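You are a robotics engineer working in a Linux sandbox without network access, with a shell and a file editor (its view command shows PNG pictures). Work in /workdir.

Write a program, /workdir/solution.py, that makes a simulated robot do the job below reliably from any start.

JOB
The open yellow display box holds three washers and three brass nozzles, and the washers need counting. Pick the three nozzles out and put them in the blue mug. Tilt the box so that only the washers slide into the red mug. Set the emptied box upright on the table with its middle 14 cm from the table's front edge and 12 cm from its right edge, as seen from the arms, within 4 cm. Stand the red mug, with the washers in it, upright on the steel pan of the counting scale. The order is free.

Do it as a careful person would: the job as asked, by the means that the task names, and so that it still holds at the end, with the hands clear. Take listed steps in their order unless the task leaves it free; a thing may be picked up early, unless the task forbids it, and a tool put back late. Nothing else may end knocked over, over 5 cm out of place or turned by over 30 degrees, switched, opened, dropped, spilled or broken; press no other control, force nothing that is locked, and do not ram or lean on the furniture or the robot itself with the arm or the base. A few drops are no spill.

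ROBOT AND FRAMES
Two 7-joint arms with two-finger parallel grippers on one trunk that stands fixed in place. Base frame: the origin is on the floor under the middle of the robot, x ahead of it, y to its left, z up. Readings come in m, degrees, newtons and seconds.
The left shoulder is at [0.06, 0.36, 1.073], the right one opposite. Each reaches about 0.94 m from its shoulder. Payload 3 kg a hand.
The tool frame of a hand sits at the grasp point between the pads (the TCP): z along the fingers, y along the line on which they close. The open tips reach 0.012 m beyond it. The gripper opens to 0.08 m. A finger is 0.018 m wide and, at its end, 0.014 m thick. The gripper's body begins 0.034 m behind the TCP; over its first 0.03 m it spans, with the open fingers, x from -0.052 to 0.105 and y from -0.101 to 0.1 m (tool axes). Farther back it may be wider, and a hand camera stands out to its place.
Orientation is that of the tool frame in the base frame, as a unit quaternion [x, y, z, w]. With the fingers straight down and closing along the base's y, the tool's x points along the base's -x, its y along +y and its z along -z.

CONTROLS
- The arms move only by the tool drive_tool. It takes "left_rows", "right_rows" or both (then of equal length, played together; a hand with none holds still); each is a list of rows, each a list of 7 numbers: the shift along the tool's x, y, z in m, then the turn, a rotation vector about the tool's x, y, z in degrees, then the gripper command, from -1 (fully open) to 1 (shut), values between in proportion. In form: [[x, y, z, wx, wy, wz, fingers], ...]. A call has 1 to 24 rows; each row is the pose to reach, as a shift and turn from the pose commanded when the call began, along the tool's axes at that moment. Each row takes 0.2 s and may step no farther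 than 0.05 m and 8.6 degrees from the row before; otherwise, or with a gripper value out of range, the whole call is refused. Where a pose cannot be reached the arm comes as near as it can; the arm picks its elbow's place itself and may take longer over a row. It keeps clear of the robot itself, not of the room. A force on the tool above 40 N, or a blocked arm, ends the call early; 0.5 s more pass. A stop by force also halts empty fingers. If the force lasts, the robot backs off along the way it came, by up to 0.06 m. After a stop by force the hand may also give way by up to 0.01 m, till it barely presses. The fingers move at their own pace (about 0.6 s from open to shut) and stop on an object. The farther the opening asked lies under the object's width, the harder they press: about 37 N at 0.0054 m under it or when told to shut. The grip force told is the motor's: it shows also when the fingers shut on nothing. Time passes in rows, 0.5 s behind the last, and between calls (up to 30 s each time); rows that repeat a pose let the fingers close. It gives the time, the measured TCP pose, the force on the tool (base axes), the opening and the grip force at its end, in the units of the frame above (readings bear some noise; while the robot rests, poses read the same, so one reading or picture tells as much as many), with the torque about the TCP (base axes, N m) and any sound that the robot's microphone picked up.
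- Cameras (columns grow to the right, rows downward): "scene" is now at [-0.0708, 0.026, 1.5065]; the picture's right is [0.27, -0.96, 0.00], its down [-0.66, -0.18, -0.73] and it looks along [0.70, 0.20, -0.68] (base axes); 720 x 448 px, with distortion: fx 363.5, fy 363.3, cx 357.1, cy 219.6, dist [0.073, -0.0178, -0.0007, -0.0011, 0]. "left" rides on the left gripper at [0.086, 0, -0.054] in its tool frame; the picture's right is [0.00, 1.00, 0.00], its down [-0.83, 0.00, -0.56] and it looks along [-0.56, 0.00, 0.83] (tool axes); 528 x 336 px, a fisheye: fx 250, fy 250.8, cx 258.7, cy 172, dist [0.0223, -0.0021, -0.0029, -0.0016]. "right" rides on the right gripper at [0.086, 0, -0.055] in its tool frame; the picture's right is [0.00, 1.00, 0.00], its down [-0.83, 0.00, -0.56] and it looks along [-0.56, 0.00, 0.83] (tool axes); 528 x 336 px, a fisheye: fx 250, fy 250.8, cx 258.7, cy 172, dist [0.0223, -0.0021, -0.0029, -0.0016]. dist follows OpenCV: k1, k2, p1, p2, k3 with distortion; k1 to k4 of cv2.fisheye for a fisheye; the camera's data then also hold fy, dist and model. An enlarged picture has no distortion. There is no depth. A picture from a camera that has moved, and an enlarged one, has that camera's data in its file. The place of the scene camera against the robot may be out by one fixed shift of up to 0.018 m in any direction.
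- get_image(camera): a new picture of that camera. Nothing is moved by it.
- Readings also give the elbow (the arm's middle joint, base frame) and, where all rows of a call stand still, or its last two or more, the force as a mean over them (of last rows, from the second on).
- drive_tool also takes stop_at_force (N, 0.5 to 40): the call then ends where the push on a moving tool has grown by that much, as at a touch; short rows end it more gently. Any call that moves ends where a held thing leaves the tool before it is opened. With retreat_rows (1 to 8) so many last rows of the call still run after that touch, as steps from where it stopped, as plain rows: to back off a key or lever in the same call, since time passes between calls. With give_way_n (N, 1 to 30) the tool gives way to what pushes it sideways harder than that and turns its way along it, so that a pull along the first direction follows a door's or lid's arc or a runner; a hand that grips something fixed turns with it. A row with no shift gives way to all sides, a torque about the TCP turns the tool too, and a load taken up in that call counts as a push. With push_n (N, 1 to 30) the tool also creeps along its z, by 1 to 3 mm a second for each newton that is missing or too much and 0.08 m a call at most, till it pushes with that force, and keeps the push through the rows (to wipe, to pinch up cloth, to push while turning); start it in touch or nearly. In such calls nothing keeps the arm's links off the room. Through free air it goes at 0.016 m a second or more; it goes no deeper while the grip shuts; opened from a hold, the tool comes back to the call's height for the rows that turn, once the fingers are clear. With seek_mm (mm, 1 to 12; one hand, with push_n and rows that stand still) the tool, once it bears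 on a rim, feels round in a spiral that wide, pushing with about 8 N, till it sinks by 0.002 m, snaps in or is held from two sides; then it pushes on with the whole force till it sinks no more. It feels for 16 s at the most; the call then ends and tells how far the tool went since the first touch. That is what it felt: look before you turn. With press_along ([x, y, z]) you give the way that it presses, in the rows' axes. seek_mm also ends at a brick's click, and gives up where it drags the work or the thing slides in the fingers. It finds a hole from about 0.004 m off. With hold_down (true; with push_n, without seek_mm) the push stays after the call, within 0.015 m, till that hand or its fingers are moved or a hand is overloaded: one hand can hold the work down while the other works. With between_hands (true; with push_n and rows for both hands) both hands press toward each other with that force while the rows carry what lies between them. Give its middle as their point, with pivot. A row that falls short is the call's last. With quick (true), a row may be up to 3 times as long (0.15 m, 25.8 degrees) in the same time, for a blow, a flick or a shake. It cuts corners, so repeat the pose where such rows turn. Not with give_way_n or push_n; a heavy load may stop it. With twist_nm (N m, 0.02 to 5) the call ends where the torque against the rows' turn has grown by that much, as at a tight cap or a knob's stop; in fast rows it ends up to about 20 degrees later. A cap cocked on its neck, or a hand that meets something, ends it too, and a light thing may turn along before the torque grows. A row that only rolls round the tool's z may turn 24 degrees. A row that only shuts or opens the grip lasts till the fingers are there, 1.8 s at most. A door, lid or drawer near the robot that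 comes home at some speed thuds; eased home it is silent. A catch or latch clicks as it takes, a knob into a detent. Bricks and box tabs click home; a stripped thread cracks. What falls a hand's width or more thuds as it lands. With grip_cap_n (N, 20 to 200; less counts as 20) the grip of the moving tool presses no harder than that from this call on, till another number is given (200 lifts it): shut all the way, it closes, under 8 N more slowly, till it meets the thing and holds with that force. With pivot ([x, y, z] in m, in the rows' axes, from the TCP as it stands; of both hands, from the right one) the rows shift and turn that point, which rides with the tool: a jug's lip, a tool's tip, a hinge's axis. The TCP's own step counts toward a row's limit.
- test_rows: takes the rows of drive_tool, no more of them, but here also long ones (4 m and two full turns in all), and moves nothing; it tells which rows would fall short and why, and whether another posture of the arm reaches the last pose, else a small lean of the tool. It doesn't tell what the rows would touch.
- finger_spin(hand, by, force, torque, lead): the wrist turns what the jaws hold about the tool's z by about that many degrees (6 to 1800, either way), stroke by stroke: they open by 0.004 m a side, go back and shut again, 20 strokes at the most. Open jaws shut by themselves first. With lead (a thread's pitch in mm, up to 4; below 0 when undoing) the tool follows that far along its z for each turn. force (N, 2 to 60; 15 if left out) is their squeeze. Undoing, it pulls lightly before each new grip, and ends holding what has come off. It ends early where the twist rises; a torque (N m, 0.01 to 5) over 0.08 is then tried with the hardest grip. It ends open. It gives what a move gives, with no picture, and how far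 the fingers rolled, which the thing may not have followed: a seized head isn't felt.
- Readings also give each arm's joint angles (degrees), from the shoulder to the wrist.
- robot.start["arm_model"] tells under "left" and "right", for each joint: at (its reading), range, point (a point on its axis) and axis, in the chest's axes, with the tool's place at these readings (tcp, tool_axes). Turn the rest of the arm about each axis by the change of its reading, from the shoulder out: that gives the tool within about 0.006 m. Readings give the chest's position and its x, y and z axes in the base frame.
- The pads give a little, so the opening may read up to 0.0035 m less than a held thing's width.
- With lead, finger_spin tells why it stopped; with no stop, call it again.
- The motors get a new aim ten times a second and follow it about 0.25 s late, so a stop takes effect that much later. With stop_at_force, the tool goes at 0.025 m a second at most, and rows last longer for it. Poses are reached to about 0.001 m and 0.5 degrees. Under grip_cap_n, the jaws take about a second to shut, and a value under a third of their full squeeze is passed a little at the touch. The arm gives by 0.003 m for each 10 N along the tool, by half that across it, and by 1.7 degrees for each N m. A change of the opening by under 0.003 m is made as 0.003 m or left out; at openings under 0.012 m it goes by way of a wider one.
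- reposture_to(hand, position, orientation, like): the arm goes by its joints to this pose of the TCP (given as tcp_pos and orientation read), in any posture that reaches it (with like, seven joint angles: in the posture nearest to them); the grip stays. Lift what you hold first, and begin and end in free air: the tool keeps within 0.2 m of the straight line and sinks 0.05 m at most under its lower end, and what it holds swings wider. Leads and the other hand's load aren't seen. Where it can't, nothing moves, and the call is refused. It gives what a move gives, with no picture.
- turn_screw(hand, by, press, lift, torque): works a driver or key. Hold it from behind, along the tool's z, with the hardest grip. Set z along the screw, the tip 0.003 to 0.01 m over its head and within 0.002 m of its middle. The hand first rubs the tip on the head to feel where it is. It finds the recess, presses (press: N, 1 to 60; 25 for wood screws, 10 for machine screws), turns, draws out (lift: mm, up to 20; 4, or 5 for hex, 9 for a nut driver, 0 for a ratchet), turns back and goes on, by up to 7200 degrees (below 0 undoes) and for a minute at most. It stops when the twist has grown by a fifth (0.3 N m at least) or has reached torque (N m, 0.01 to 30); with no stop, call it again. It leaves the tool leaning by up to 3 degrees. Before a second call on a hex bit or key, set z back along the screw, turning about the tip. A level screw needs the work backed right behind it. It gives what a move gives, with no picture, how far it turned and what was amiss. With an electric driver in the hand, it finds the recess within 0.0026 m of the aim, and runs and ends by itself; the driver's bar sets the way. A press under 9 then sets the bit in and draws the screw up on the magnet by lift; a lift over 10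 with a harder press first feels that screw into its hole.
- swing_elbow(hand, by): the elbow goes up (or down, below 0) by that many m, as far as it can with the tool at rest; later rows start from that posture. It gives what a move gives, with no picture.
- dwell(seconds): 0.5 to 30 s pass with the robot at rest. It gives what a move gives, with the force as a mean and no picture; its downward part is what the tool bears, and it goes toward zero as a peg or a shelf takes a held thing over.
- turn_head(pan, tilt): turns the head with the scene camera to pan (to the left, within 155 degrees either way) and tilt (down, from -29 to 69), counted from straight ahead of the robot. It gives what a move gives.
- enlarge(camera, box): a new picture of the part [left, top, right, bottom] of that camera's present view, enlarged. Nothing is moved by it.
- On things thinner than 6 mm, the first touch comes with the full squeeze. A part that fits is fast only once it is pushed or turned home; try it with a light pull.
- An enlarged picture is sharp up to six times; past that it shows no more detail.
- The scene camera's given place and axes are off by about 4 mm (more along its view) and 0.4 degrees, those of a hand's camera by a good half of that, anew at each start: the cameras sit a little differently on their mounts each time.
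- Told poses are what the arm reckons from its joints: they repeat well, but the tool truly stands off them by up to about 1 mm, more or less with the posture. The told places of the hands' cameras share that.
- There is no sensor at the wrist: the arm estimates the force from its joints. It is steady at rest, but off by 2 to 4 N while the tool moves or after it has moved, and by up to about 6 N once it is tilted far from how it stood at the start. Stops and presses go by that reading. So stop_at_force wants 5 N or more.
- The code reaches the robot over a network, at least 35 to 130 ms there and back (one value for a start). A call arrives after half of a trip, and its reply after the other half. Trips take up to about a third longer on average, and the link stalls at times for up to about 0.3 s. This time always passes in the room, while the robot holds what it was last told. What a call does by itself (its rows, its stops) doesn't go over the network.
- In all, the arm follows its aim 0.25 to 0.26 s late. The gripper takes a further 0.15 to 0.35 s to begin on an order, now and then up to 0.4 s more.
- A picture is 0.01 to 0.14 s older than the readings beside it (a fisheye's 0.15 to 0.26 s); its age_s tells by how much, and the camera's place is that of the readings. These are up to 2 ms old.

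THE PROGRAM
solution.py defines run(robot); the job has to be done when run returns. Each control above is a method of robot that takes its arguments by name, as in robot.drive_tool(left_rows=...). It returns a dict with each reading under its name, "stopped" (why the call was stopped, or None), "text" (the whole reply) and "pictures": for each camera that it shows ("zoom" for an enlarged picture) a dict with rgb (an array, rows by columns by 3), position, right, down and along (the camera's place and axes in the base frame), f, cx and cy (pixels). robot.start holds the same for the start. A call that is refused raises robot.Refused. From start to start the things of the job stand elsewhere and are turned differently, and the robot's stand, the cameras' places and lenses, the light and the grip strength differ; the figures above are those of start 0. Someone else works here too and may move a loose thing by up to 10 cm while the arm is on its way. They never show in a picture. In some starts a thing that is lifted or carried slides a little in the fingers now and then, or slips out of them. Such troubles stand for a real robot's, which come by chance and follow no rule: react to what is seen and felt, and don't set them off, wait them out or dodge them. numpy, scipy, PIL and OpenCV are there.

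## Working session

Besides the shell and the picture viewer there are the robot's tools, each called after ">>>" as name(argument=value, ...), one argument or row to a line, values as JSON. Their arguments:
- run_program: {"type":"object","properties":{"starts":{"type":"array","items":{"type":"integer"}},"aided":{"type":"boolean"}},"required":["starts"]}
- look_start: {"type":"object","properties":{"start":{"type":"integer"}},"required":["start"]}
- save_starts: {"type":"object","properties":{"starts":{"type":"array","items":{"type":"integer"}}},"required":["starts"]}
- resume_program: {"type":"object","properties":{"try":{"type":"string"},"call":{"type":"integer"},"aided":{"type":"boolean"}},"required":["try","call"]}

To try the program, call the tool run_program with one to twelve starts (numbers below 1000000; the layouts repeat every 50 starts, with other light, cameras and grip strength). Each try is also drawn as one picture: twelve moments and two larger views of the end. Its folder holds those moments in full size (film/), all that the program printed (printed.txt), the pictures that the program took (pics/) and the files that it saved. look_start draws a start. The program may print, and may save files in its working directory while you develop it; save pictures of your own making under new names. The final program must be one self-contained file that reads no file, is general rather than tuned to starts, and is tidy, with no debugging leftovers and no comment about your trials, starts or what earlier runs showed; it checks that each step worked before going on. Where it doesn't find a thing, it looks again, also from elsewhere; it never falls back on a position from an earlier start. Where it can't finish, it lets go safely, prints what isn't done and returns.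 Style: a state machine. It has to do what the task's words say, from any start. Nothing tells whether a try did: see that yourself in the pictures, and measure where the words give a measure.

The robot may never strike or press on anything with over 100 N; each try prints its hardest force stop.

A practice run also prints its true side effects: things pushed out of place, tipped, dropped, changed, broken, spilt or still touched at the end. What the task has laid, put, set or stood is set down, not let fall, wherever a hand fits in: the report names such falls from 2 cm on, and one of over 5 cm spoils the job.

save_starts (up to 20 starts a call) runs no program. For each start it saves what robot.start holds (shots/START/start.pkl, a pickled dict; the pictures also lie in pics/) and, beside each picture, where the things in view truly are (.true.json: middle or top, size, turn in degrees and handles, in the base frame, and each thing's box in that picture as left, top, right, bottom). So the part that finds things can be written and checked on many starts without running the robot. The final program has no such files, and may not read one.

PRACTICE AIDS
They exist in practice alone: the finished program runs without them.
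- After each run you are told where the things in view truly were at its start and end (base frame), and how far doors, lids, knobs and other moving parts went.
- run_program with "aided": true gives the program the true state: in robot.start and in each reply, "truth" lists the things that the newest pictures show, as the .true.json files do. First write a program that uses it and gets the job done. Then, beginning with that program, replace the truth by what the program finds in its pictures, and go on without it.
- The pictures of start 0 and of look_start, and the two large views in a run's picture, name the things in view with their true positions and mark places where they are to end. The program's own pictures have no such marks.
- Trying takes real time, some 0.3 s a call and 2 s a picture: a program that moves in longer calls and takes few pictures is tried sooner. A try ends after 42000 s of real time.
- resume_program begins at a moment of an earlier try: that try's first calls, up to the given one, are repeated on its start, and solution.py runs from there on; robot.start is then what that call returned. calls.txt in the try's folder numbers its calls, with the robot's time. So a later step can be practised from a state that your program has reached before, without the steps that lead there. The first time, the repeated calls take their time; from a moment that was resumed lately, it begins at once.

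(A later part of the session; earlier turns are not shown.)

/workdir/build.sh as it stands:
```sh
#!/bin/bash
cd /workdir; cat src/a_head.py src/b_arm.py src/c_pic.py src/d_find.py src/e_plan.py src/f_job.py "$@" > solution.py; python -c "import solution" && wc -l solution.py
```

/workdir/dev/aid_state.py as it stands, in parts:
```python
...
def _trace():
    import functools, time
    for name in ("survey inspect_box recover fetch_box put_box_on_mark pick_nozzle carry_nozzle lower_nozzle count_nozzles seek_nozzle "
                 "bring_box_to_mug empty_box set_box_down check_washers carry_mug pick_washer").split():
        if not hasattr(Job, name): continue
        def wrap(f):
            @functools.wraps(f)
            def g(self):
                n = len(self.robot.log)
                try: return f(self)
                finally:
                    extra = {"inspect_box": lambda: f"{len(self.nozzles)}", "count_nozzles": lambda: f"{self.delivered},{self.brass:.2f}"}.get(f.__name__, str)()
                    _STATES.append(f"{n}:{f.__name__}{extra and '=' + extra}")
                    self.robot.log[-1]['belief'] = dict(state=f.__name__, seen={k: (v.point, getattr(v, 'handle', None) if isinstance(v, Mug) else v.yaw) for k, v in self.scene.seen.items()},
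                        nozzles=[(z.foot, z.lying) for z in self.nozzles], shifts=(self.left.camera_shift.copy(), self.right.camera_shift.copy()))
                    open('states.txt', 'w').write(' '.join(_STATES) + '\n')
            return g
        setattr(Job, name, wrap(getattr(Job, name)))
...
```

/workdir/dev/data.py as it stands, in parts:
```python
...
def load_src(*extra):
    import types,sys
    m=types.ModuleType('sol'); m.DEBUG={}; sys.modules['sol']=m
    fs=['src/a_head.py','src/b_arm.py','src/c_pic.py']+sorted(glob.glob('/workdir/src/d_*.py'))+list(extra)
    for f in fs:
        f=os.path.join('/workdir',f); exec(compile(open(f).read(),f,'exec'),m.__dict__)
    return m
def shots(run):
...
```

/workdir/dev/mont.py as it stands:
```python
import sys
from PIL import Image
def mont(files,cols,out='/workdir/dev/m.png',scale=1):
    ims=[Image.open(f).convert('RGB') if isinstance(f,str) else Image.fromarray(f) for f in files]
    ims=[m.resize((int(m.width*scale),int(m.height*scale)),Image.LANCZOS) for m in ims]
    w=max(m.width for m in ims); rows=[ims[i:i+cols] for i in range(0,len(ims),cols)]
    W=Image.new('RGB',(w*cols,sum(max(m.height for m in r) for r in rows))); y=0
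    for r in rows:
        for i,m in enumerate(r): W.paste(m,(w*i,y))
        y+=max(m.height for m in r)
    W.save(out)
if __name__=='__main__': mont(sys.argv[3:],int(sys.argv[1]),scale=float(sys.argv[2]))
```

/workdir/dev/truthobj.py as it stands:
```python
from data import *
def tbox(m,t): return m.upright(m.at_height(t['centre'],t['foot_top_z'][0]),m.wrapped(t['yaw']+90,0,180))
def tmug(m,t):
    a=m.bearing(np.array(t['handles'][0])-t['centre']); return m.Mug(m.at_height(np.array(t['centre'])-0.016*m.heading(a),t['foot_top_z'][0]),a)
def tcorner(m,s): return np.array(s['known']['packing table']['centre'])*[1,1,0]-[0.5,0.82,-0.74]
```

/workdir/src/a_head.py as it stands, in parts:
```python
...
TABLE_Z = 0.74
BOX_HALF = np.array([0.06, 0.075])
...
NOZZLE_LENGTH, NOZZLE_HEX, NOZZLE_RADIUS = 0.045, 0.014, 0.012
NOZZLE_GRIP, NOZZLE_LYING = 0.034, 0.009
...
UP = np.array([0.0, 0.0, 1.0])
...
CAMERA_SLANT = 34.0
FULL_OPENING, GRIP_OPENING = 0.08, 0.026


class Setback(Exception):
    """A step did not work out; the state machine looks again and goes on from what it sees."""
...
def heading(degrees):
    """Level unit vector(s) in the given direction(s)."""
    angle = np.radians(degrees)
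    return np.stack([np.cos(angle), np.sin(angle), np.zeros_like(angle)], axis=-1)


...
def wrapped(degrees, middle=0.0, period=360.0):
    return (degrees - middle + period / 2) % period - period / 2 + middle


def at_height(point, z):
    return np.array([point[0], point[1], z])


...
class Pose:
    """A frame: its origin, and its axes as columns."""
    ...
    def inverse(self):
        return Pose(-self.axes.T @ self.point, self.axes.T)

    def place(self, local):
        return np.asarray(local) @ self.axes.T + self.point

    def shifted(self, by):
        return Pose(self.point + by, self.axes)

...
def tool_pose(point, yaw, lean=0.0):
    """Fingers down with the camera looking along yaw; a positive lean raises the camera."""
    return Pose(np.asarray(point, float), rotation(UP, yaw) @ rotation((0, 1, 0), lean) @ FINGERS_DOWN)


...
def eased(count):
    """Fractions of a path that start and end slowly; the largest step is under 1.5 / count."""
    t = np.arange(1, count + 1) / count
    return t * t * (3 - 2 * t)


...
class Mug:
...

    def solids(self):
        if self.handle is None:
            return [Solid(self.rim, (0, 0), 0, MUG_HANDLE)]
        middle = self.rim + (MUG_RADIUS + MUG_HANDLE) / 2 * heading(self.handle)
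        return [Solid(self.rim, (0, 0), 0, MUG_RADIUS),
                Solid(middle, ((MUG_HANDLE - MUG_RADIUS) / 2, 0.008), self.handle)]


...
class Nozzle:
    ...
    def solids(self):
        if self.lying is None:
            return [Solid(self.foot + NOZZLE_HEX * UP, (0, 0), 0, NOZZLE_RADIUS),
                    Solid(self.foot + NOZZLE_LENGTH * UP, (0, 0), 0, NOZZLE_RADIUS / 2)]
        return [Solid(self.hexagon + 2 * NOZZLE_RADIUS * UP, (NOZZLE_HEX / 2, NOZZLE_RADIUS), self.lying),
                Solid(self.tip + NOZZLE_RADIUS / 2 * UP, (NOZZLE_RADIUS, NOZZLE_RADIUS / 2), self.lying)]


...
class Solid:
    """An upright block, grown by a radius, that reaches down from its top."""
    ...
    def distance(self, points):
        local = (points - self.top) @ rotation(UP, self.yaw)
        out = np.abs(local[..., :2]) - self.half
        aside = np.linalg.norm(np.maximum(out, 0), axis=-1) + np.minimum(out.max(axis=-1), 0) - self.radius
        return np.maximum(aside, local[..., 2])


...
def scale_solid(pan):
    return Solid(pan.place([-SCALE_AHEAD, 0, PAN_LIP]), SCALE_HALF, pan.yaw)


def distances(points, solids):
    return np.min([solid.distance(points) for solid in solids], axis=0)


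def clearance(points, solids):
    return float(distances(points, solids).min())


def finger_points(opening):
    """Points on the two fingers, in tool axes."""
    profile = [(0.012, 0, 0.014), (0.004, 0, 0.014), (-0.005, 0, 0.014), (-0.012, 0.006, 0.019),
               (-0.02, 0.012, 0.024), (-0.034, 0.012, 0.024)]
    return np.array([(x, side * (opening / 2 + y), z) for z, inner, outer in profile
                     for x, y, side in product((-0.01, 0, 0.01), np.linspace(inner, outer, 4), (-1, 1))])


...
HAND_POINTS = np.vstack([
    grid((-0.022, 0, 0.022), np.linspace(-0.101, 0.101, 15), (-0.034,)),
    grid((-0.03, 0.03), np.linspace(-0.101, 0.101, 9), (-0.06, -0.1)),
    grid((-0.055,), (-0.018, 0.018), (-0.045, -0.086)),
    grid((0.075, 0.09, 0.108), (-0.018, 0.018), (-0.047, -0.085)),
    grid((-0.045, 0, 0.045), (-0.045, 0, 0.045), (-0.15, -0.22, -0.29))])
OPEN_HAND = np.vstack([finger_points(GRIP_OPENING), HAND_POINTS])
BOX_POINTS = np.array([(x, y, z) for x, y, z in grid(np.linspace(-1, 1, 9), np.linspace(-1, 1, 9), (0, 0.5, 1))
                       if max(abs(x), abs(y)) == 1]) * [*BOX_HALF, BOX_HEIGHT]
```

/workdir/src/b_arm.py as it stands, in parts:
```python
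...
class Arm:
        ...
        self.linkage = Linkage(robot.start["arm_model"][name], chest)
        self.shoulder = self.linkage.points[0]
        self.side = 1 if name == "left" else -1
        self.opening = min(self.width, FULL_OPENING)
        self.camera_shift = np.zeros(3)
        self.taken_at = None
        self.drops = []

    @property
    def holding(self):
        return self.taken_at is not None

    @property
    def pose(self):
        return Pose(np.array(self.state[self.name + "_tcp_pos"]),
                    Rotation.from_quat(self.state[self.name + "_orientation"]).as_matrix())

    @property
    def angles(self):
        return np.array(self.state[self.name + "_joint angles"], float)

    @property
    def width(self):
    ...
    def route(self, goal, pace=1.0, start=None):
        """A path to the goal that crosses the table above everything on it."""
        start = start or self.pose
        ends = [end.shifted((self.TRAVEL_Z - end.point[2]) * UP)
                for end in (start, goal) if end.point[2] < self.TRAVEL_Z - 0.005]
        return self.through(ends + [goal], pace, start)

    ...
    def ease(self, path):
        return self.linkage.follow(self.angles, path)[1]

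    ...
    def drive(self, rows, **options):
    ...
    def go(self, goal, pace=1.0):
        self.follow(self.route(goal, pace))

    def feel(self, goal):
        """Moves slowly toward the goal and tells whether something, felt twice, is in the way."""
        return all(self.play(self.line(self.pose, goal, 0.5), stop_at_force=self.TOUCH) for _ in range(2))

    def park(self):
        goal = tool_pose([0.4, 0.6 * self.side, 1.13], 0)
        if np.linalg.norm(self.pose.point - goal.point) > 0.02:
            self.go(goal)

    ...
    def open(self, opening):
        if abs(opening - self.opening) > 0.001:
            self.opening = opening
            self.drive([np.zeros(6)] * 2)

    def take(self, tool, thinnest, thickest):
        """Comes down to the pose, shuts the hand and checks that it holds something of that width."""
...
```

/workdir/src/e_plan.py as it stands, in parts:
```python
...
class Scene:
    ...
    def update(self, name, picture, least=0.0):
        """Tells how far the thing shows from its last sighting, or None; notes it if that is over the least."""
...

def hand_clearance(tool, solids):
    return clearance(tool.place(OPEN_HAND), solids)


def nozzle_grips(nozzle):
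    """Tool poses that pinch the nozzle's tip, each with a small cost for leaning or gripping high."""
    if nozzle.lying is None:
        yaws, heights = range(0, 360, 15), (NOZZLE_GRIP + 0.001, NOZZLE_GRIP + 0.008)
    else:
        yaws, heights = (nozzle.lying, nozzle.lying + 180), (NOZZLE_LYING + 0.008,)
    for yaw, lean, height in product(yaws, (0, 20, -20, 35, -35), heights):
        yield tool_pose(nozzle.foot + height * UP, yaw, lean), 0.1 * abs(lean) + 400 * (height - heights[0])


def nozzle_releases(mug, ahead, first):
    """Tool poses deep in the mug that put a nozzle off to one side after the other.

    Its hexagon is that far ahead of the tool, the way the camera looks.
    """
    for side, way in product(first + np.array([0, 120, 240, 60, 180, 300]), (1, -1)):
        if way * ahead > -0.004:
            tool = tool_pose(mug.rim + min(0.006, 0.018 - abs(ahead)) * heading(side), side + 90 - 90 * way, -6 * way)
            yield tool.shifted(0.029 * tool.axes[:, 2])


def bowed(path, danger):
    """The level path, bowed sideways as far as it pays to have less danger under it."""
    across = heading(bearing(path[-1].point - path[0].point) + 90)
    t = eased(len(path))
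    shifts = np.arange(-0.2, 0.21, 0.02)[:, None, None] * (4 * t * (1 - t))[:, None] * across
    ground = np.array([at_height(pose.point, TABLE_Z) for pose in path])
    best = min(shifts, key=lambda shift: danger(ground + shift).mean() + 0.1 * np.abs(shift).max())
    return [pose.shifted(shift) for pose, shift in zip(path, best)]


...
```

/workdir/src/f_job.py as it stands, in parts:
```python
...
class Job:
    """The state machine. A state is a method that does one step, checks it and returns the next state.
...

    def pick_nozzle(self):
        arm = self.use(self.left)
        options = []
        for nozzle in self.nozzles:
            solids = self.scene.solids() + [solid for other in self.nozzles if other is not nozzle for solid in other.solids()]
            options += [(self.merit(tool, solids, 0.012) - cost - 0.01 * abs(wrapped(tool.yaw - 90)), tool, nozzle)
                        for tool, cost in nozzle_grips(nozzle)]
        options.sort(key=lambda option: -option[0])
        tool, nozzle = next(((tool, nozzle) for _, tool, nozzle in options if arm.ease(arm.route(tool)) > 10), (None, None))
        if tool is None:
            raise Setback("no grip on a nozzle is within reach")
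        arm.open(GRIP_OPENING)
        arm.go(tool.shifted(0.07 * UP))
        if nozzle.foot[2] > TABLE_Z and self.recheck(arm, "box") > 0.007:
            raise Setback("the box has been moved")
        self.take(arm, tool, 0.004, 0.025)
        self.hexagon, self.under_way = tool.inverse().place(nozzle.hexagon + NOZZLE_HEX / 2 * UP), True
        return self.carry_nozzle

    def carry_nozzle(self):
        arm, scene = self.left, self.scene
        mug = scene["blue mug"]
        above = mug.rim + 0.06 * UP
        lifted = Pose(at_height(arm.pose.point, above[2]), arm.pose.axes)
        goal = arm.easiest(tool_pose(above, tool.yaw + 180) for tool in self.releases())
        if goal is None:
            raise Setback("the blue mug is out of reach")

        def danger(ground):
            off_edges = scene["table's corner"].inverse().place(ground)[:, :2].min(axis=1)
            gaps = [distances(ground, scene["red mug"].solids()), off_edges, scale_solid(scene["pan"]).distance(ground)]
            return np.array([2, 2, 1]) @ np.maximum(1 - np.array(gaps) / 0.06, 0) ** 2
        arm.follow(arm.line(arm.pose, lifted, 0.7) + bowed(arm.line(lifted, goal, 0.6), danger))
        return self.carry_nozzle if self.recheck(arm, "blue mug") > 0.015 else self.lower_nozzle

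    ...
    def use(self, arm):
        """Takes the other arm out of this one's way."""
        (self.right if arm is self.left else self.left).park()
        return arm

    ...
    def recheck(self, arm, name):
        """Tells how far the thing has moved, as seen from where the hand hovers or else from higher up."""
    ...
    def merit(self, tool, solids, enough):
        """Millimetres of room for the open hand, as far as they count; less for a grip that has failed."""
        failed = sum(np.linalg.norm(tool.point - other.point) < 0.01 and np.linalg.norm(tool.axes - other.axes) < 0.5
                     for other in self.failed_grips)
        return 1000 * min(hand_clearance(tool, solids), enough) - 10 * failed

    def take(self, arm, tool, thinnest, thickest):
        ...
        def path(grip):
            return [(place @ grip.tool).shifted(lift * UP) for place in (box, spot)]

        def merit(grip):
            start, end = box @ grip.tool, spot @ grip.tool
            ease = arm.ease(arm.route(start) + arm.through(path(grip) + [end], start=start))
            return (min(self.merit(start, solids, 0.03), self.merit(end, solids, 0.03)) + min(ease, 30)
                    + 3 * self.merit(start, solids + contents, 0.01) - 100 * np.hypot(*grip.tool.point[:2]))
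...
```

```bash
cd /workdir; cat runs/013_start11/states.txt; python - <<'EOF'
import sys; sys.path.insert(0,'/workdir/dev')
from truthobj import *
m=load_src()
L=pickle.load(open('runs/013_start11/log.pkl','rb'))
for i,e in enumerate(L):
    if i<85: continue
    if e['call']=='drive_tool' and 'stop_at_force' in e['kw'] and e['stopped']:
        T=m.Pose(np.array(e['left_tcp_pos']),m.Rotation.from_quat(e['left_orientation']).as_matrix())
        print(i,T.point.round(4),round(T.yaw+180),T.axes[:,2].round(2),np.round(e['left_contact_force'],1))
    if e.get('belief',{}).get('state')=='inspect_box':
        b=e['belief']; print('   bel',b['seen']['box'][0].round(4),round(b['seen']['box'][1],1),[(f.round(4),l) for f,l in b['nozzles']],'true',[(t['centre'],t.get('tilt')) for t in e['truth'] if t['name'] in('glue nozzle','display box') and t['centre'][1]<0])
Z=[s for s in shots('runs/013_start11') if s['cam']=='zoom' and s['i']>90][:4]
print([(s['i'],s['file'][-12:]) for s in Z])
from mont import mont
mont([s['file'] for s in Z if 'look_into_box' in s['who']][:2],2)
EOF
```

```text
2:survey 10:inspect_box=3 17:fetch_box 28:inspect_box=3 36:pick_nozzle 42:carry_nozzle 46:recover 48:survey 48:count_nozzles=0,0.00 52:inspect_box=3 58:pick_nozzle 63:carry_nozzle 68:recover 70:survey 70:count_nozzles=0,0.00 74:inspect_box=2 80:pick_nozzle 85:carry_nozzle 90:recover 92:survey 92:count_nozzles=0,0.00 96:inspect_box=1 103:pick_nozzle 109:recover 109:survey 109:inspect_box=1 117:pick_nozzle 123:recover 123:survey 123:inspect_box=1 131:pick_nozzle 136:recover 136:survey 136:inspect_box=1 144:pick_nozzle 149:recover 149:survey 149:inspect_box=1 157:pick_nozzle 162:recover 162:survey 162:inspect_box=1 171:pick_nozzle 177:recover 177:survey 177:inspect_box=1 186:pick_nozzle 191:recover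 191:survey 191:inspect_box=1 199:pick_nozzle 205:recover 205:survey 205:inspect_box=1 213:pick_nozzle 219:recover 219:survey 219:inspect_box=1 228:pick_nozzle 233:recover 233:survey 233:inspect_box=1 242:pick_nozzle 251:recover 251:survey 251:inspect_box=1 258:pick_nozzle
   bel [ 0.4078 -0.188   0.74  ] 0.0 [(array([ 0.3758, -0.137 ,  0.744 ]), None)] true [([0.374, -0.133, 0.766], 0), ([0.408, -0.189, 0.765], 0)]
107 [ 0.3755 -0.1373  0.8018] 255 [-0. -0. -1.] [0.4 1.2 0.8]
108 [ 0.3757 -0.1373  0.8016] 255 [-0. -0. -1.] [-0.1  1.1  2.7]
   bel [ 0.4077 -0.1881  0.74  ] -0.2 [(array([ 0.3757, -0.1361,  0.744 ]), None)] true [([0.374, -0.134, 0.766], 0), ([0.407, -0.189, 0.765], 0)]
121 [ 0.376  -0.1366  0.802 ] 330 [ 0.  0. -1.] [ 0.1 -1.   0.5]
122 [ 0.376  -0.1364  0.8019] 330 [ 0.  0. -1.] [-0.4 -1.   1.3]
   bel [ 0.4079 -0.188   0.74  ] 0.0 [(array([ 0.3739, -0.135 ,  0.744 ]), None)] true [([0.374, -0.133, 0.766], 0), ([0.408, -0.189, 0.765], 0)]
134 [ 0.374  -0.1354  0.8021] 285 [ 0. -0. -1.] [ 0.4 -0.6  2.1]
135 [ 0.3739 -0.1352  0.8018] 285 [-0. -0. -1.] [0.8 0.6 2.6]
   bel [ 0.4078 -0.188   0.74  ] -0.1 [(array([ 0.3748, -0.136 ,  0.744 ]), None)] true [([0.374, -0.133, 0.766], 0), ([0.407, -0.189, 0.765], 0)]
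147 [ 0.3744 -0.1354  0.8018] 210 [-0.  0. -1.] [ 0.1 -0.8  0.1]
148 [ 0.3745 -0.1354  0.8017] 210 [-0.  0. -1.] [-0.7 -0.7  1.1]
   bel [ 0.4073 -0.188   0.74  ] -0.1 [(array([ 0.3753, -0.136 ,  0.744 ]), None)] true [([0.374, -0.133, 0.766], 0), ([0.407, -0.189, 0.765], 0)]
160 [ 0.3747 -0.1365  0.8019] 150 [ 0.  0. -1.] [-0.4 -0.5 -0.1]
161 [ 0.3748 -0.1364  0.8018] 150 [ 0.  0. -1.] [-0.4  0.   1.8]
   bel [ 0.4075 -0.1878  0.74  ] 0.1 [(array([ 0.3745, -0.1348,  0.744 ]), None)] true [([0.374, -0.133, 0.766], 0), ([0.407, -0.188, 0.765], 0)]
175 [ 0.3743 -0.1354  0.8016] 0 [ 0.  0. -1.] [0.1 0.9 2.5]
176 [ 0.3744 -0.1356  0.8016] 0 [ 0.  0. -1.] [0.3 0.4 2.3]
   bel [ 0.4083 -0.1879  0.74  ] 0.1 [(array([ 0.3753, -0.1369,  0.744 ]), None)] true [([0.374, -0.133, 0.766], 0), ([0.408, -0.188, 0.765], 0)]
189 [ 0.3756 -0.1369  0.8018] 180 [-0.  0. -1.] [ 0.8 -1.  -0.5]
190 [ 0.3757 -0.1372  0.8017] 180 [-0.  0. -1.] [-1.  -2.   0.5]
   bel [ 0.4079 -0.1883  0.74  ] -0.0 [(array([ 0.3759, -0.1363,  0.744 ]), None)] true [([0.374, -0.134, 0.766], 0), ([0.408, -0.189, 0.765], 0)]
203 [ 0.3758 -0.1366  0.8019] 30 [-0.  0. -1.] [1.2 0.1 2. ]
204 [ 0.3759 -0.1368  0.8016] 30 [-0.  0. -1.] [1.1 0.5 3.3]
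   bel [ 0.4079 -0.1887  0.74  ] 0.3 [(array([ 0.3739, -0.1357,  0.744 ]), None)] true [([0.374, -0.134, 0.766], 0), ([0.408, -0.189, 0.765], 0)]
217 [ 0.3737 -0.1354  0.8017] 90 [-0.01  0.   -1.  ] [ 1.1 -1.9  1.4]
218 [ 0.3739 -0.1357  0.8016] 90 [-0.01  0.   -1.  ] [ 1.3 -0.4  2.3]
   bel [ 0.408  -0.1896  0.74  ] -0.1 [(array([ 0.376 , -0.1376,  0.744 ]), None)] true [([0.374, -0.135, 0.766], 0), ([0.407, -0.19, 0.765], 0)]
231 [ 0.3763 -0.1379  0.802 ] 120 [-0.  0. -1.] [1.3 1.4 1.4]
232 [ 0.3763 -0.1379  0.8019] 120 [-0.  0. -1.] [0.2 0.2 2.7]
   bel [ 0.4078 -0.1894  0.74  ] -0.1 [(array([ 0.3768, -0.1374,  0.744 ]), None)] true [([0.375, -0.135, 0.766], 0), ([0.408, -0.19, 0.765], 0)]
   bel [ 0.4084 -0.1895  0.74  ] -0.0 [(array([ 0.3744, -0.1365,  0.744 ]), None)] true [([0.375, -0.135, 0.766], 0), ([0.408, -0.19, 0.765], 0)]
265 [ 0.3748 -0.1363  0.8042] 270 [-0.    0.34 -0.94] [-0.1 -0.5  1. ]
266 [ 0.3749 -0.1364  0.8039] 270 [-0.    0.34 -0.94] [-0.6 -0.6  1.3]
[(95, '122_zoom.png'), (99, '126_zoom.png'), (102, '130_zoom.png'), (113, '142_zoom.png')]
```

```bash
cd /workdir && python - <<'EOF'
p='/workdir/src/a_head.py'; s=open(p).read()
s=s.replace('''    def solids(self):
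        if self.lying is None:
            return [Solid(self.foot + NOZZLE_HEX''','''    @property
    def top(self):
        return self.hexagon + (NOZZLE_LENGTH if self.lying is None else 2 * NOZZLE_RADIUS) * UP

    def solids(self):
        if self.lying is None:
            return [Solid(self.foot + NOZZLE_HEX''')
s=s.replace("Solid(self.foot + NOZZLE_LENGTH * UP, (0, 0), 0, NOZZLE_RADIUS / 2)]","Solid(self.top, (0, 0), 0, NOZZLE_RADIUS / 2)]")
s=s.replace("[Solid(self.hexagon + 2 * NOZZLE_RADIUS * UP, (NOZZLE_HEX","[Solid(self.top, (NOZZLE_HEX")
s=s.replace('''OPEN_HAND = np.vstack([finger_points(GRIP_OPENING), HAND_POINTS])
''','''OPEN_HAND, SHUT_HAND = (np.vstack([finger_points(opening), HAND_POINTS]) for opening in (GRIP_OPENING, 0))
''')
s=s.replace("FULL_OPENING, GRIP_OPENING = 0.08, 0.026\n","FULL_OPENING, GRIP_OPENING, FINGERTIP = 0.08, 0.026, 0.012\n")
open(p,'w').write(s)

p='/workdir/src/e_plan.py'; s=open(p).read()
i=s.index('def nozzle_grips'); j=s.index('def nozzle_releases')
s=s[:i]+'''def nozzle_grips(nozzle):
    """Tool poses that pinch the nozzle's tip, each after its cost for leaning and for being off the best spot."""
    if nozzle.lying is None:
        yaws, heights = range(0, 360, 15), (NOZZLE_GRIP + 0.001, NOZZLE_GRIP + 0.008)
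    else:
        yaws, heights = (nozzle.lying, nozzle.lying + 180), (NOZZLE_LYING + 0.008,)
    for yaw, lean, height, ahead in product(yaws, LEANS, heights, (0, 0.004, -0.004)):
        cost = 0.1 * abs(lean) + 400 * (height - heights[0]) + 600 * abs(ahead) + 0.01 * abs(wrapped(yaw + 90))
        yield cost, tool_pose(nozzle.foot + height * UP + ahead * heading(yaw), yaw, lean)


def nozzle_drags(nozzle, solids):
    """Poses of the shut hand on top of the nozzle, the roomiest first, and the stroke that leads into the open."""
    steps = np.linspace(0.005, 0.035, 4)[:, None]
    way = max(heading(np.arange(0, 360, 15)), key=lambda way: distances(nozzle.hexagon + steps * way, solids).mean())
    tools = [tool_pose(nozzle.top + FINGERTIP * UP + 0.005 * way, yaw, lean)
             for lean, yaw in product(LEANS, range(0, 360, 15))]
    return sorted(tools, key=lambda tool: -min(clearance(tool.place(SHUT_HAND), solids), 0.008)), 0.03 * way


'''+s[j:]
s=s.replace('''def hand_clearance(tool, solids):''','''LEANS = (0, 20, -20, 35, -35)


def hand_clearance(tool, solids):''')
s=s.replace('''    t = eased(len(path))
    shifts = np.arange(-0.2, 0.21, 0.02)[:, None, None] * (4 * t * (1 - t))[:, None] * across
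''','''    t = eased(len(path))[:, None]
    shifts = [3 * t * (1 - t) * (early * (1 - t) + late * t) * across
              for early, late in product(np.linspace(-0.3, 0.3, 21), repeat=2)]
''')
open(p,'w').write(s)

p='/workdir/src/f_job.py'; s=open(p).read()
i=s.index('    def pick_nozzle(self):'); j=s.index('    def carry_nozzle(self):')
s=s[:i]+'''    def pick_nozzle(self):
        arm = self.use(self.left)
        tool, nozzle = self.plan_pick(arm)
        if tool is None:
            return self.drag_nozzle
        self.hover_over_nozzle(arm, nozzle, tool)
        self.take(arm, tool, 0.004, 0.025)
        self.hexagon, self.under_way = tool.inverse().place(nozzle.hexagon + NOZZLE_HEX / 2 * UP), True
        return self.carry_nozzle

    def drag_nozzle(self):
        """Draws a nozzle that the fingers cannot get round into the open, under the fingertips."""
        arm, nozzle = self.left, self.nozzles[self.setbacks % len(self.nozzles)]
        tools, stroke = nozzle_drags(nozzle, self.around(nozzle))
        tool = next((tool for tool in tools if arm.ease(arm.route(tool)) > 10), None)
        if tool is None:
            raise Setback("a nozzle lies out of reach")
        self.hover_over_nozzle(arm, nozzle, tool)
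        arm.open(0.0)
        if arm.feel(tool.shifted(-0.012 * UP)):
            arm.draw(stroke)
        self.failed_grips.clear()
        raise Setback("a nozzle could not be gripped where it was and had to be drawn out")

'''+s[j:]
s=s.replace('''            gaps = [distances(ground, scene["red mug"].solids()), off_edges, scale_solid(scene["pan"]).distance(ground)]
            return np.array([2, 2, 1]) @''','''            off_corners = np.linalg.norm(np.abs(scene["box"].inverse().place(ground)[:, :2]) - BOX_HALF, axis=1)
            gaps = [distances(ground, scene["red mug"].solids()), off_edges, off_corners,
                    scale_solid(scene["pan"]).distance(ground)]
            return np.array([2, 2, 1, 1]) @''')
s=s.replace('''        failed = sum(np.linalg.norm(tool.point - other.point) < 0.01 and np.linalg.norm(tool.axes - other.axes) < 0.5
                     for other in self.failed_grips)
        return 1000 * min(hand_clearance(tool, solids), enough) - 10 * failed
''','''        failed = sum(1 + (np.linalg.norm(tool.axes - other.axes) < 0.5)
                     for other in self.failed_grips if np.linalg.norm(tool.point - other.point) < 0.015)
        return 1000 * min(hand_clearance(tool, solids), enough) - 5 * failed

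    def around(self, nozzle):
        return self.scene.solids() + [solid for other in self.nozzles if other is not nozzle for solid in other.solids()]

    def plan_pick(self, arm):
        """The best grip that has room for the fingers, and its nozzle; None twice if there is none."""
        options = [(cost, tool, nozzle) for nozzle in self.nozzles for cost, tool in nozzle_grips(nozzle)]
        best, best_merit = (None, None), -np.inf
        for cost, tool, nozzle in sorted(options, key=lambda option: option[0]):
            if 12 - cost <= best_merit:
                break
            room = self.merit(tool, self.around(nozzle), 0.012)
            if room > 2.5 and room - cost > best_merit and arm.ease(arm.route(tool)) > 10:
                best, best_merit = (tool, nozzle), room - cost
        return best

    def hover_over_nozzle(self, arm, nozzle, tool):
        arm.open(GRIP_OPENING)
        arm.go(Pose(at_height(tool.point, TABLE_Z + 0.11), tool.axes))
        if nozzle.foot[2] > TABLE_Z and self.recheck(arm, "box") > 0.007:
            raise Setback("the box has been moved")
''')
open(p,'w').write(s)

p='/workdir/src/b_arm.py'; s=open(p).read()
s=s.replace('''    def park(self):''','''    def draw(self, stroke):
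        """Slides the fingertips by the stroke while they press on what is under them."""
        self.drive([np.r_[t * stroke @ self.pose.axes, 0, 0, 0] for t in np.linspace(0.1, 1, 10)], push_n=self.TOUCH)

    def park(self):''')
open(p,'w').write(s)

p='/workdir/dev/aid_state.py'; s=open(p).read()
s=s.replace("pick_washer","pick_washer drag_nozzle"); open(p,'w').write(s)
EOF
cat > dev/aid_resume.py <<'EOF'


# development: for resumed tries, adds what robot.start lacks and sets the job's counters
_run2 = run
def run(robot):
    import pickle
    base = pickle.load(open(f'/workdir/shots/{_RESUME["start"]}/start.pkl', 'rb'))
    for k in ('arm_model', 'chest position', 'chest axes'): robot.start.setdefault(k, base[k])
    init = Job.__init__
    def patched(self, r):
        init(self, r); self.__dict__.update(_RESUME.get("job", {})); self.left.drops = [np.array(d) for d in _RESUME.get("drops", [])]
    Job.__init__ = patched
    _run2(robot)
EOF
echo '
_RESUME = dict(start=11, drops=[(0.445,0.301,0.74),(0.38,0.182,0.74)])' > /tmp/res.py
./build.sh /tmp/res.py dev/aid_state.py dev/aid_log.py dev/aid_resume.py; sed -n '60,75p' runs/013_start11/calls.txt | cut -c1-150; grep -c . runs/013_start11/calls.txt; python - <<'EOF'
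import pickle
L=pickle.load(open('/workdir/runs/013_start11/log.pkl','rb'))
print([(i,e['call'],e.get('clock')) for i,e in enumerate(L) if 88<=i<=97])
EOF
sed -n '86,98p' runs/013_start11/calls.txt | cut -c1-100
```

```text
1541 solution.py
60 139.2 s get_image
61 142.9 s drive_tool
62 145.3 s drive_tool
63 148.9 s drive_tool
64 152.0 s drive_tool
65 154.0 s drive_tool
66 156.4 s drive_tool
67 160.0 s drive_tool
68 161.3 s drive_tool
69 162.7 s drive_tool
70 164.7 s drive_tool
71 168.9 s drive_tool
72 169.0 s get_image
73 169.3 s enlarge
74 174.3 s drive_tool
75 174.4 s get_image
268
[(88, 'drive_tool', 207.3), (89, 'drive_tool', 209.7), (90, 'drive_tool', 211.1), (91, 'drive_tool', 212.5), (92, 'drive_tool', 214.3), (93, 'drive_tool', 218.4), (94, 'get_image', None), (95, 'enlarge', None), (96, 'drive_tool', 222.2), (97, 'drive_tool', 225.6)]
86 203.0 s drive_tool
87 205.2 s drive_tool
88 207.3 s drive_tool
89 209.7 s drive_tool
90 211.1 s drive_tool
91 212.5 s drive_tool
92 214.3 s drive_tool
93 218.4 s drive_tool
94 218.5 s get_image
95 218.8 s enlarge
96 222.2 s drive_tool
97 225.6 s drive_tool
98 225.7 s get_image
```

>>> resume_program(
  try="runs/013_start11",
  call=93,
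  aided=true,
)

```text
start 11: the program ran to its end; ended at 715 s after 212 calls; force stops 0; side effects: none; picture: runs/014_start11/film.png
truly, at the start (base frame, m): glue nozzle middle [0.675, -0.12, 0.766], turned 90.0 degrees; enamel mug middle [0.494, 0.371, 0.78], turned -135.0 degrees; glue nozzle middle [0.685, -0.16, 0.766], turned 90.0 degrees; glue nozzle middle [0.675, -0.2, 0.766], turned 90.0 degrees; display box middle [0.68, -0.16, 0.765], turned -90.0 degrees; enamel mug middle [0.508, 0.191, 0.78], turned -74.0 degrees; washer middle [0.715, -0.2, 0.745], turned 90.0 degrees; washer middle [0.645, -0.16, 0.745], turned 90.0 degrees; washer middle [0.715, -0.12, 0.745], turned 90.0 degrees; packing table middle [0.8, 0.52, 0.37], turned 90.0 degrees; scale pan top [0.775, 0.14, 0.82], turned -90.0 degrees; counting scale article dial middle [0.62, 0.245, 0.801], turned to 0.0 degrees (shut 0.0, open 120.0); counting scale pan middle [0.775, 0.14, 0.819], slid to 0.0015 (shut 0.0, open 0.016); counting scale tare button middle [0.604, 0.14, 0.796], slid to -0.0 (shut 0.0, open 0.004); counting scale power switch middle [0.59, 0.025, 0.804], turned to -0.0 degrees (shut 0.0, open 56.0)
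truly, at the end (base frame, m): glue nozzle middle [0.519, 0.405, 0.766], turned -110.0 degrees; enamel mug middle [0.495, 0.373, 0.78], turned -136.0 degrees; display box middle [0.438, -0.179, 0.765], turned -90.0 degrees; enamel mug middle [0.784, 0.145, 0.86], turned 3.0 degrees; packing table middle [0.8, 0.52, 0.37], turned 90.0 degrees; scale pan top [0.775, 0.14, 0.819], turned -90.0 degrees; bag sealer time dial middle [0.675, 0.665, 0.791], turned to 0.0 degrees (shut 0.0, open 140.0)
truly, parts that move: counting scale article dial turns from 0 (shut) to 120 (open) degrees: 0 at the start, 0 to 0 on the way, 0 at the end; counting scale pan slides from 0 (shut) to 16 (open) mm: 1.5 at the start, 1.5 to 4.5 on the way, 2.3 at the end; counting scale tare button slides from 0 (shut) to 4 (open) mm: -0 at the start, -0 to -0 on the way, -0 at the end; counting scale power switch turns from 0 (shut) to 56 (open) degrees: -0 at the start, -0 to -0 on the way, -0 at the end; bag sealer time dial turns from 0 (shut) to 140 (open) degrees: 0 at the start, 0 to 0 on the way, 0 at the end
drag_nozzle: a nozzle could not be gripped where it was and had to be drawn out
   note 154 593.4 ['heard: thud', 'stopped in row 12 (left hand): the held thing left the tool; the commanded pose is now the measured one']
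set_box_down: the left hand lost what it held
The job is done.
```

```bash
cd /workdir; cat runs/014_start11/states.txt; python - <<'EOF'
import sys; sys.path.insert(0,'/workdir/dev')
from truthobj import *
m=load_src()
L=pickle.load(open('runs/014_start11/log.pkl','rb'))
for i,e in enumerate(L):
    if e['call']=='drive_tool' and ('drag_nozzle' in e['who'] or 'set_box_down' in e['who']) and 'left_rows' in e['kw']:
        T=m.Pose(np.array(e['left_tcp_pos']),m.Rotation.from_quat(e['left_orientation']).as_matrix())
        print(i,e['clock'],len(e['kw']['left_rows']),T.point.round(4),T.axes[:,2].round(2),np.round(e['left_contact_force'],1),round(e['left_gripper_width'],4),(e['stopped'] or '')[:40])
    if e.get('belief',{}).get('state') in('inspect_box','seek_nozzle'):
        b=e['belief']; print('   bel',i,b['seen']['box'][0].round(3),round(b['seen']['box'][1],1),[(f.round(3),l) for f,l in b['nozzles']],'true',[(t['centre'],t.get('tilt'),t['yaw']) for t in e['truth'] if t['name'] in('glue nozzle','display box')])
EOF
python dev/ev.py runs/013_start{8,9,10}
```

```text
2:survey 11:inspect_box=1 17:pick_nozzle 17:drag_nozzle 25:recover 27:survey 27:inspect_box=1 34:pick_nozzle 40:carry_nozzle 43:lower_nozzle 50:count_nozzles=1,0.18 54:inspect_box=0 61:seek_nozzle 74:pick_nozzle 78:carry_nozzle 81:lower_nozzle 85:count_nozzles=2,0.28 90:inspect_box=0 96:seek_nozzle 109:pick_nozzle 113:carry_nozzle 117:lower_nozzle 121:count_nozzles=3,0.38 125:inspect_box=0 131:bring_box_to_mug 143:empty_box 150:set_box_down 155:recover 157:survey 157:inspect_box=0 166:check_washers 170:carry_mug 187:inspect_box=0 193:put_box_on_mark 204:inspect_box=0
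17 260.9 2 [ 0.4035 -0.1802  0.9274] [ 0.08 -0.07 -0.99] [-0.7  0.6 -0.7] 0.0258 
18 266.3 24 [ 0.389  -0.1569  0.9196] [-0.    0.04 -1.  ] [ 1.8  0.8 -1.6] 0.0258 
19 271.5 23 [ 0.3802 -0.1409  0.8503] [ 0. -0. -1.] [1.1 1.  0.8] 0.0258 
21 273.1 2 [ 0.3802 -0.1409  0.8504] [ 0. -0. -1.] [1.1 1.  0.8] 0.0 
22 276.0 6 [ 0.3791 -0.1412  0.801 ] [ 0. -0. -1.] [-0.2  0.4  2.2] 0.0 stopped in row 5 (left hand): the force 
23 277.1 2 [ 0.3791 -0.141   0.801 ] [ 0. -0. -1.] [ 0.3 -0.3  2.6] 0.0 stopped in row 1 (left hand): the force 
24 279.7 10 [ 0.4004 -0.1618  0.7965] [ 0. -0. -1.] [-0.2  0.8  0.2] 0.0 
   bel 33 [ 0.408 -0.188  0.74 ] -0.1 [(array([ 0.406, -0.163,  0.744]), np.float64(320.0))] true [([0.444, 0.302, 0.762], 0, 88.0), ([0.395, -0.153, 0.752], 105, 49.0), ([0.389, 0.18, 0.762], 0, 81.0), ([0.407, -0.189, 0.765], 0, -90.0)]
   bel 60 [ 0.408 -0.188  0.74 ] -0.0 [] true [([0.444, 0.302, 0.762], 0, 88.0), ([0.508, 0.371, 0.754], 90, -140.0), ([0.389, 0.18, 0.762], 0, 81.0), ([0.407, -0.189, 0.765], 0, -90.0)]
   bel 73 [ 0.408 -0.188  0.74 ] -0.0 [(array([0.444, 0.298, 0.74 ]), None), (array([0.39, 0.18, 0.74]), None)] true [([0.444, 0.302, 0.762], 0, 88.0), ([0.508, 0.371, 0.754], 90, -140.0), ([0.389, 0.18, 0.762], 0, 81.0), ([0.407, -0.189, 0.765], 0, -90.0)]
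   bel 95 [ 0.408 -0.188  0.74 ] 0.0 [] true [([0.444, 0.302, 0.762], 0, 88.0), ([0.507, 0.373, 0.752], 105, -140.0), ([0.48, 0.387, 0.769], 19, 15.0), ([0.407, -0.189, 0.765], 0, -90.0)]
   bel 108 [ 0.408 -0.188  0.74 ] 0.0 [(array([0.445, 0.302, 0.74 ]), None)] true [([0.444, 0.302, 0.762], 0, 88.0), ([0.507, 0.373, 0.752], 105, -140.0), ([0.48, 0.387, 0.769], 19, 15.0), ([0.407, -0.189, 0.765], 0, -90.0)]
   bel 130 [ 0.407 -0.188  0.74 ] 0.0 [] true [([0.519, 0.405, 0.766], 0, -110.0), ([0.507, 0.374, 0.752], 105, -140.0), ([0.48, 0.389, 0.769], 19, 15.0), ([0.407, -0.189, 0.765], 0, -90.0)]
152 586.4 18 [0.5813 0.3164 0.991 ] [ 0.18  0.62 -0.76] [ 0.8  2.4 -0.8] 0.003 
153 590.6 18 [0.4727 0.1021 0.9355] [-0.21  0.13 -0.97] [ 1.3  0.2 -0.9] 0.003 
154 593.4 17 [ 0.3884 -0.1015  0.8853] [-0.05 -0.22 -0.97] [ 0.8  0.6 -1.9] 0.0 stopped in row 12 (left hand): the held 
   bel 165 [ 0.444 -0.121  0.74 ] -8.6 [] true [([0.519, 0.405, 0.766], 0, -110.0), ([0.507, 0.374, 0.752], 105, -140.0), ([0.48, 0.389, 0.769], 19, 15.0), ([0.444, -0.122, 0.765], 0, -99.0)]
   bel 192 [ 0.444 -0.121  0.74 ] -8.6 [] true [([0.519, 0.405, 0.766], 0, -110.0), ([0.507, 0.374, 0.752], 105, -140.0), ([0.48, 0.389, 0.769], 19, 15.0), ([0.444, -0.122, 0.765], 0, -99.0)]
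   bel 210 [ 0.438 -0.178  0.74 ] -0.1 [] true [([0.519, 0.405, 0.766], 0, -110.0), ([0.507, 0.374, 0.752], 105, -140.0), ([0.48, 0.389, 0.769], 19, 15.0), ([0.438, -0.179, 0.765], 0, -90.0)]
013_start8 err mm {'box': 2.1, 'noz': 2.7, 'blue': 2.5, 'red': 94.9} in blue 3 [0, 0, 0] washers in red 3/3 washers in red 3/3 mark 2 pan [-6.  0.] shift [-1.  1. -4.] jumps [] F 4
013_start9 err mm {'box': 1.0, 'noz': 2.1, 'blue': 3.3, 'red': 28.6} in blue 3 [0, 0, 0] washers in red 3/3 mark 7 pan [-4.  5.] shift [-2.  1. -1.] jumps [] F 4
013_start10 err mm {'box': 2.1, 'noz': 128.9, 'blue': 3.9, 'red': 57.9} in blue 3 [0, 90, 37] washers in red 3/3 washers in red 3/3 mark 3 pan [ 0. -1.] shift [-2.  1. -1.] jumps [(222, 'red mug', 0.058)] F 9
```

View /workdir/runs/014_start11/film.png

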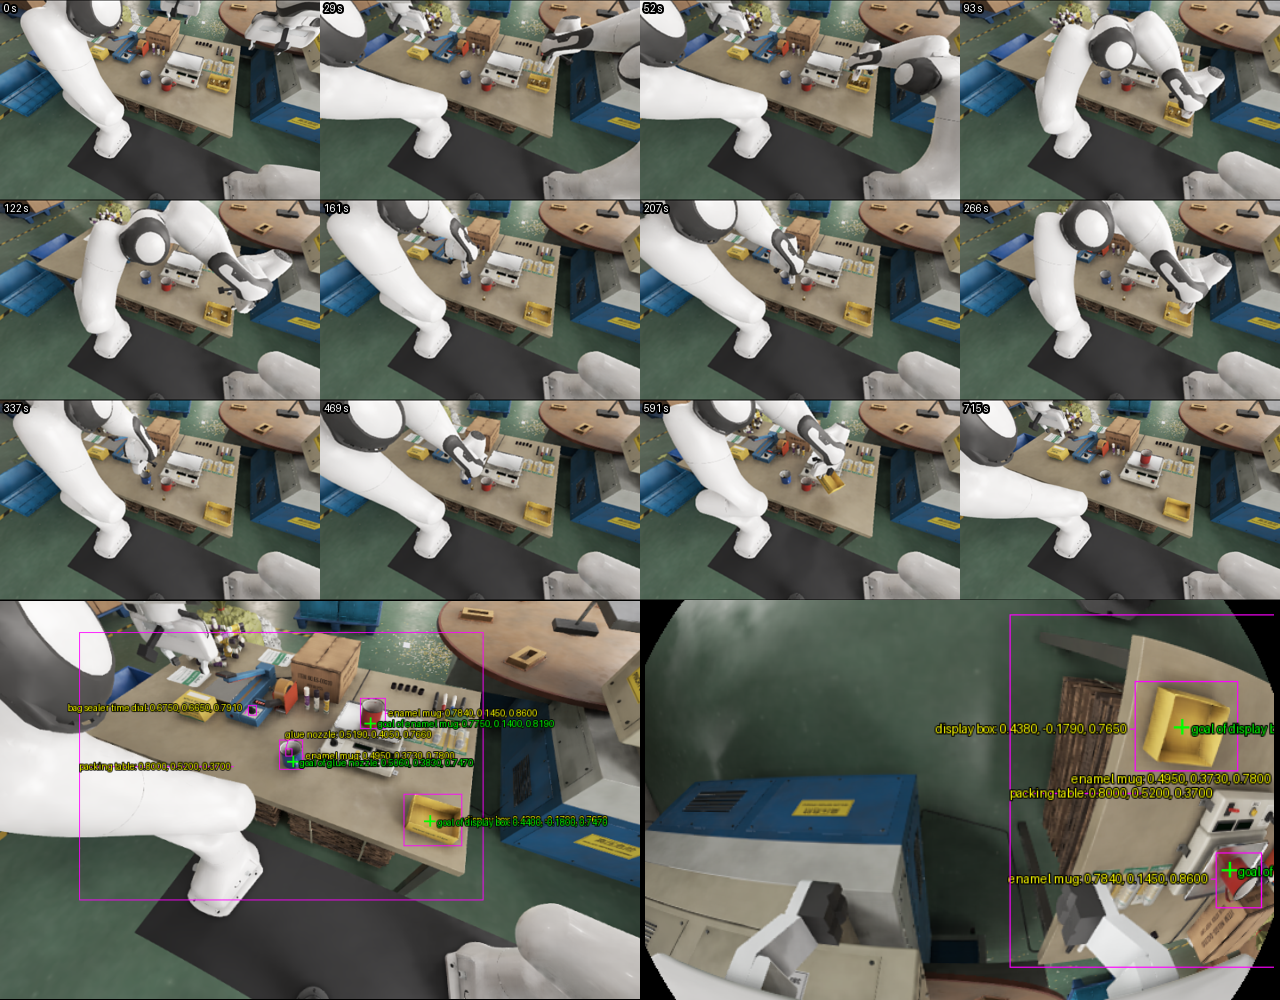

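```bash
cd /workdir && ./build.sh dev/aid_state.py dev/aid_log.py
```

```text
1526 solution.py
```

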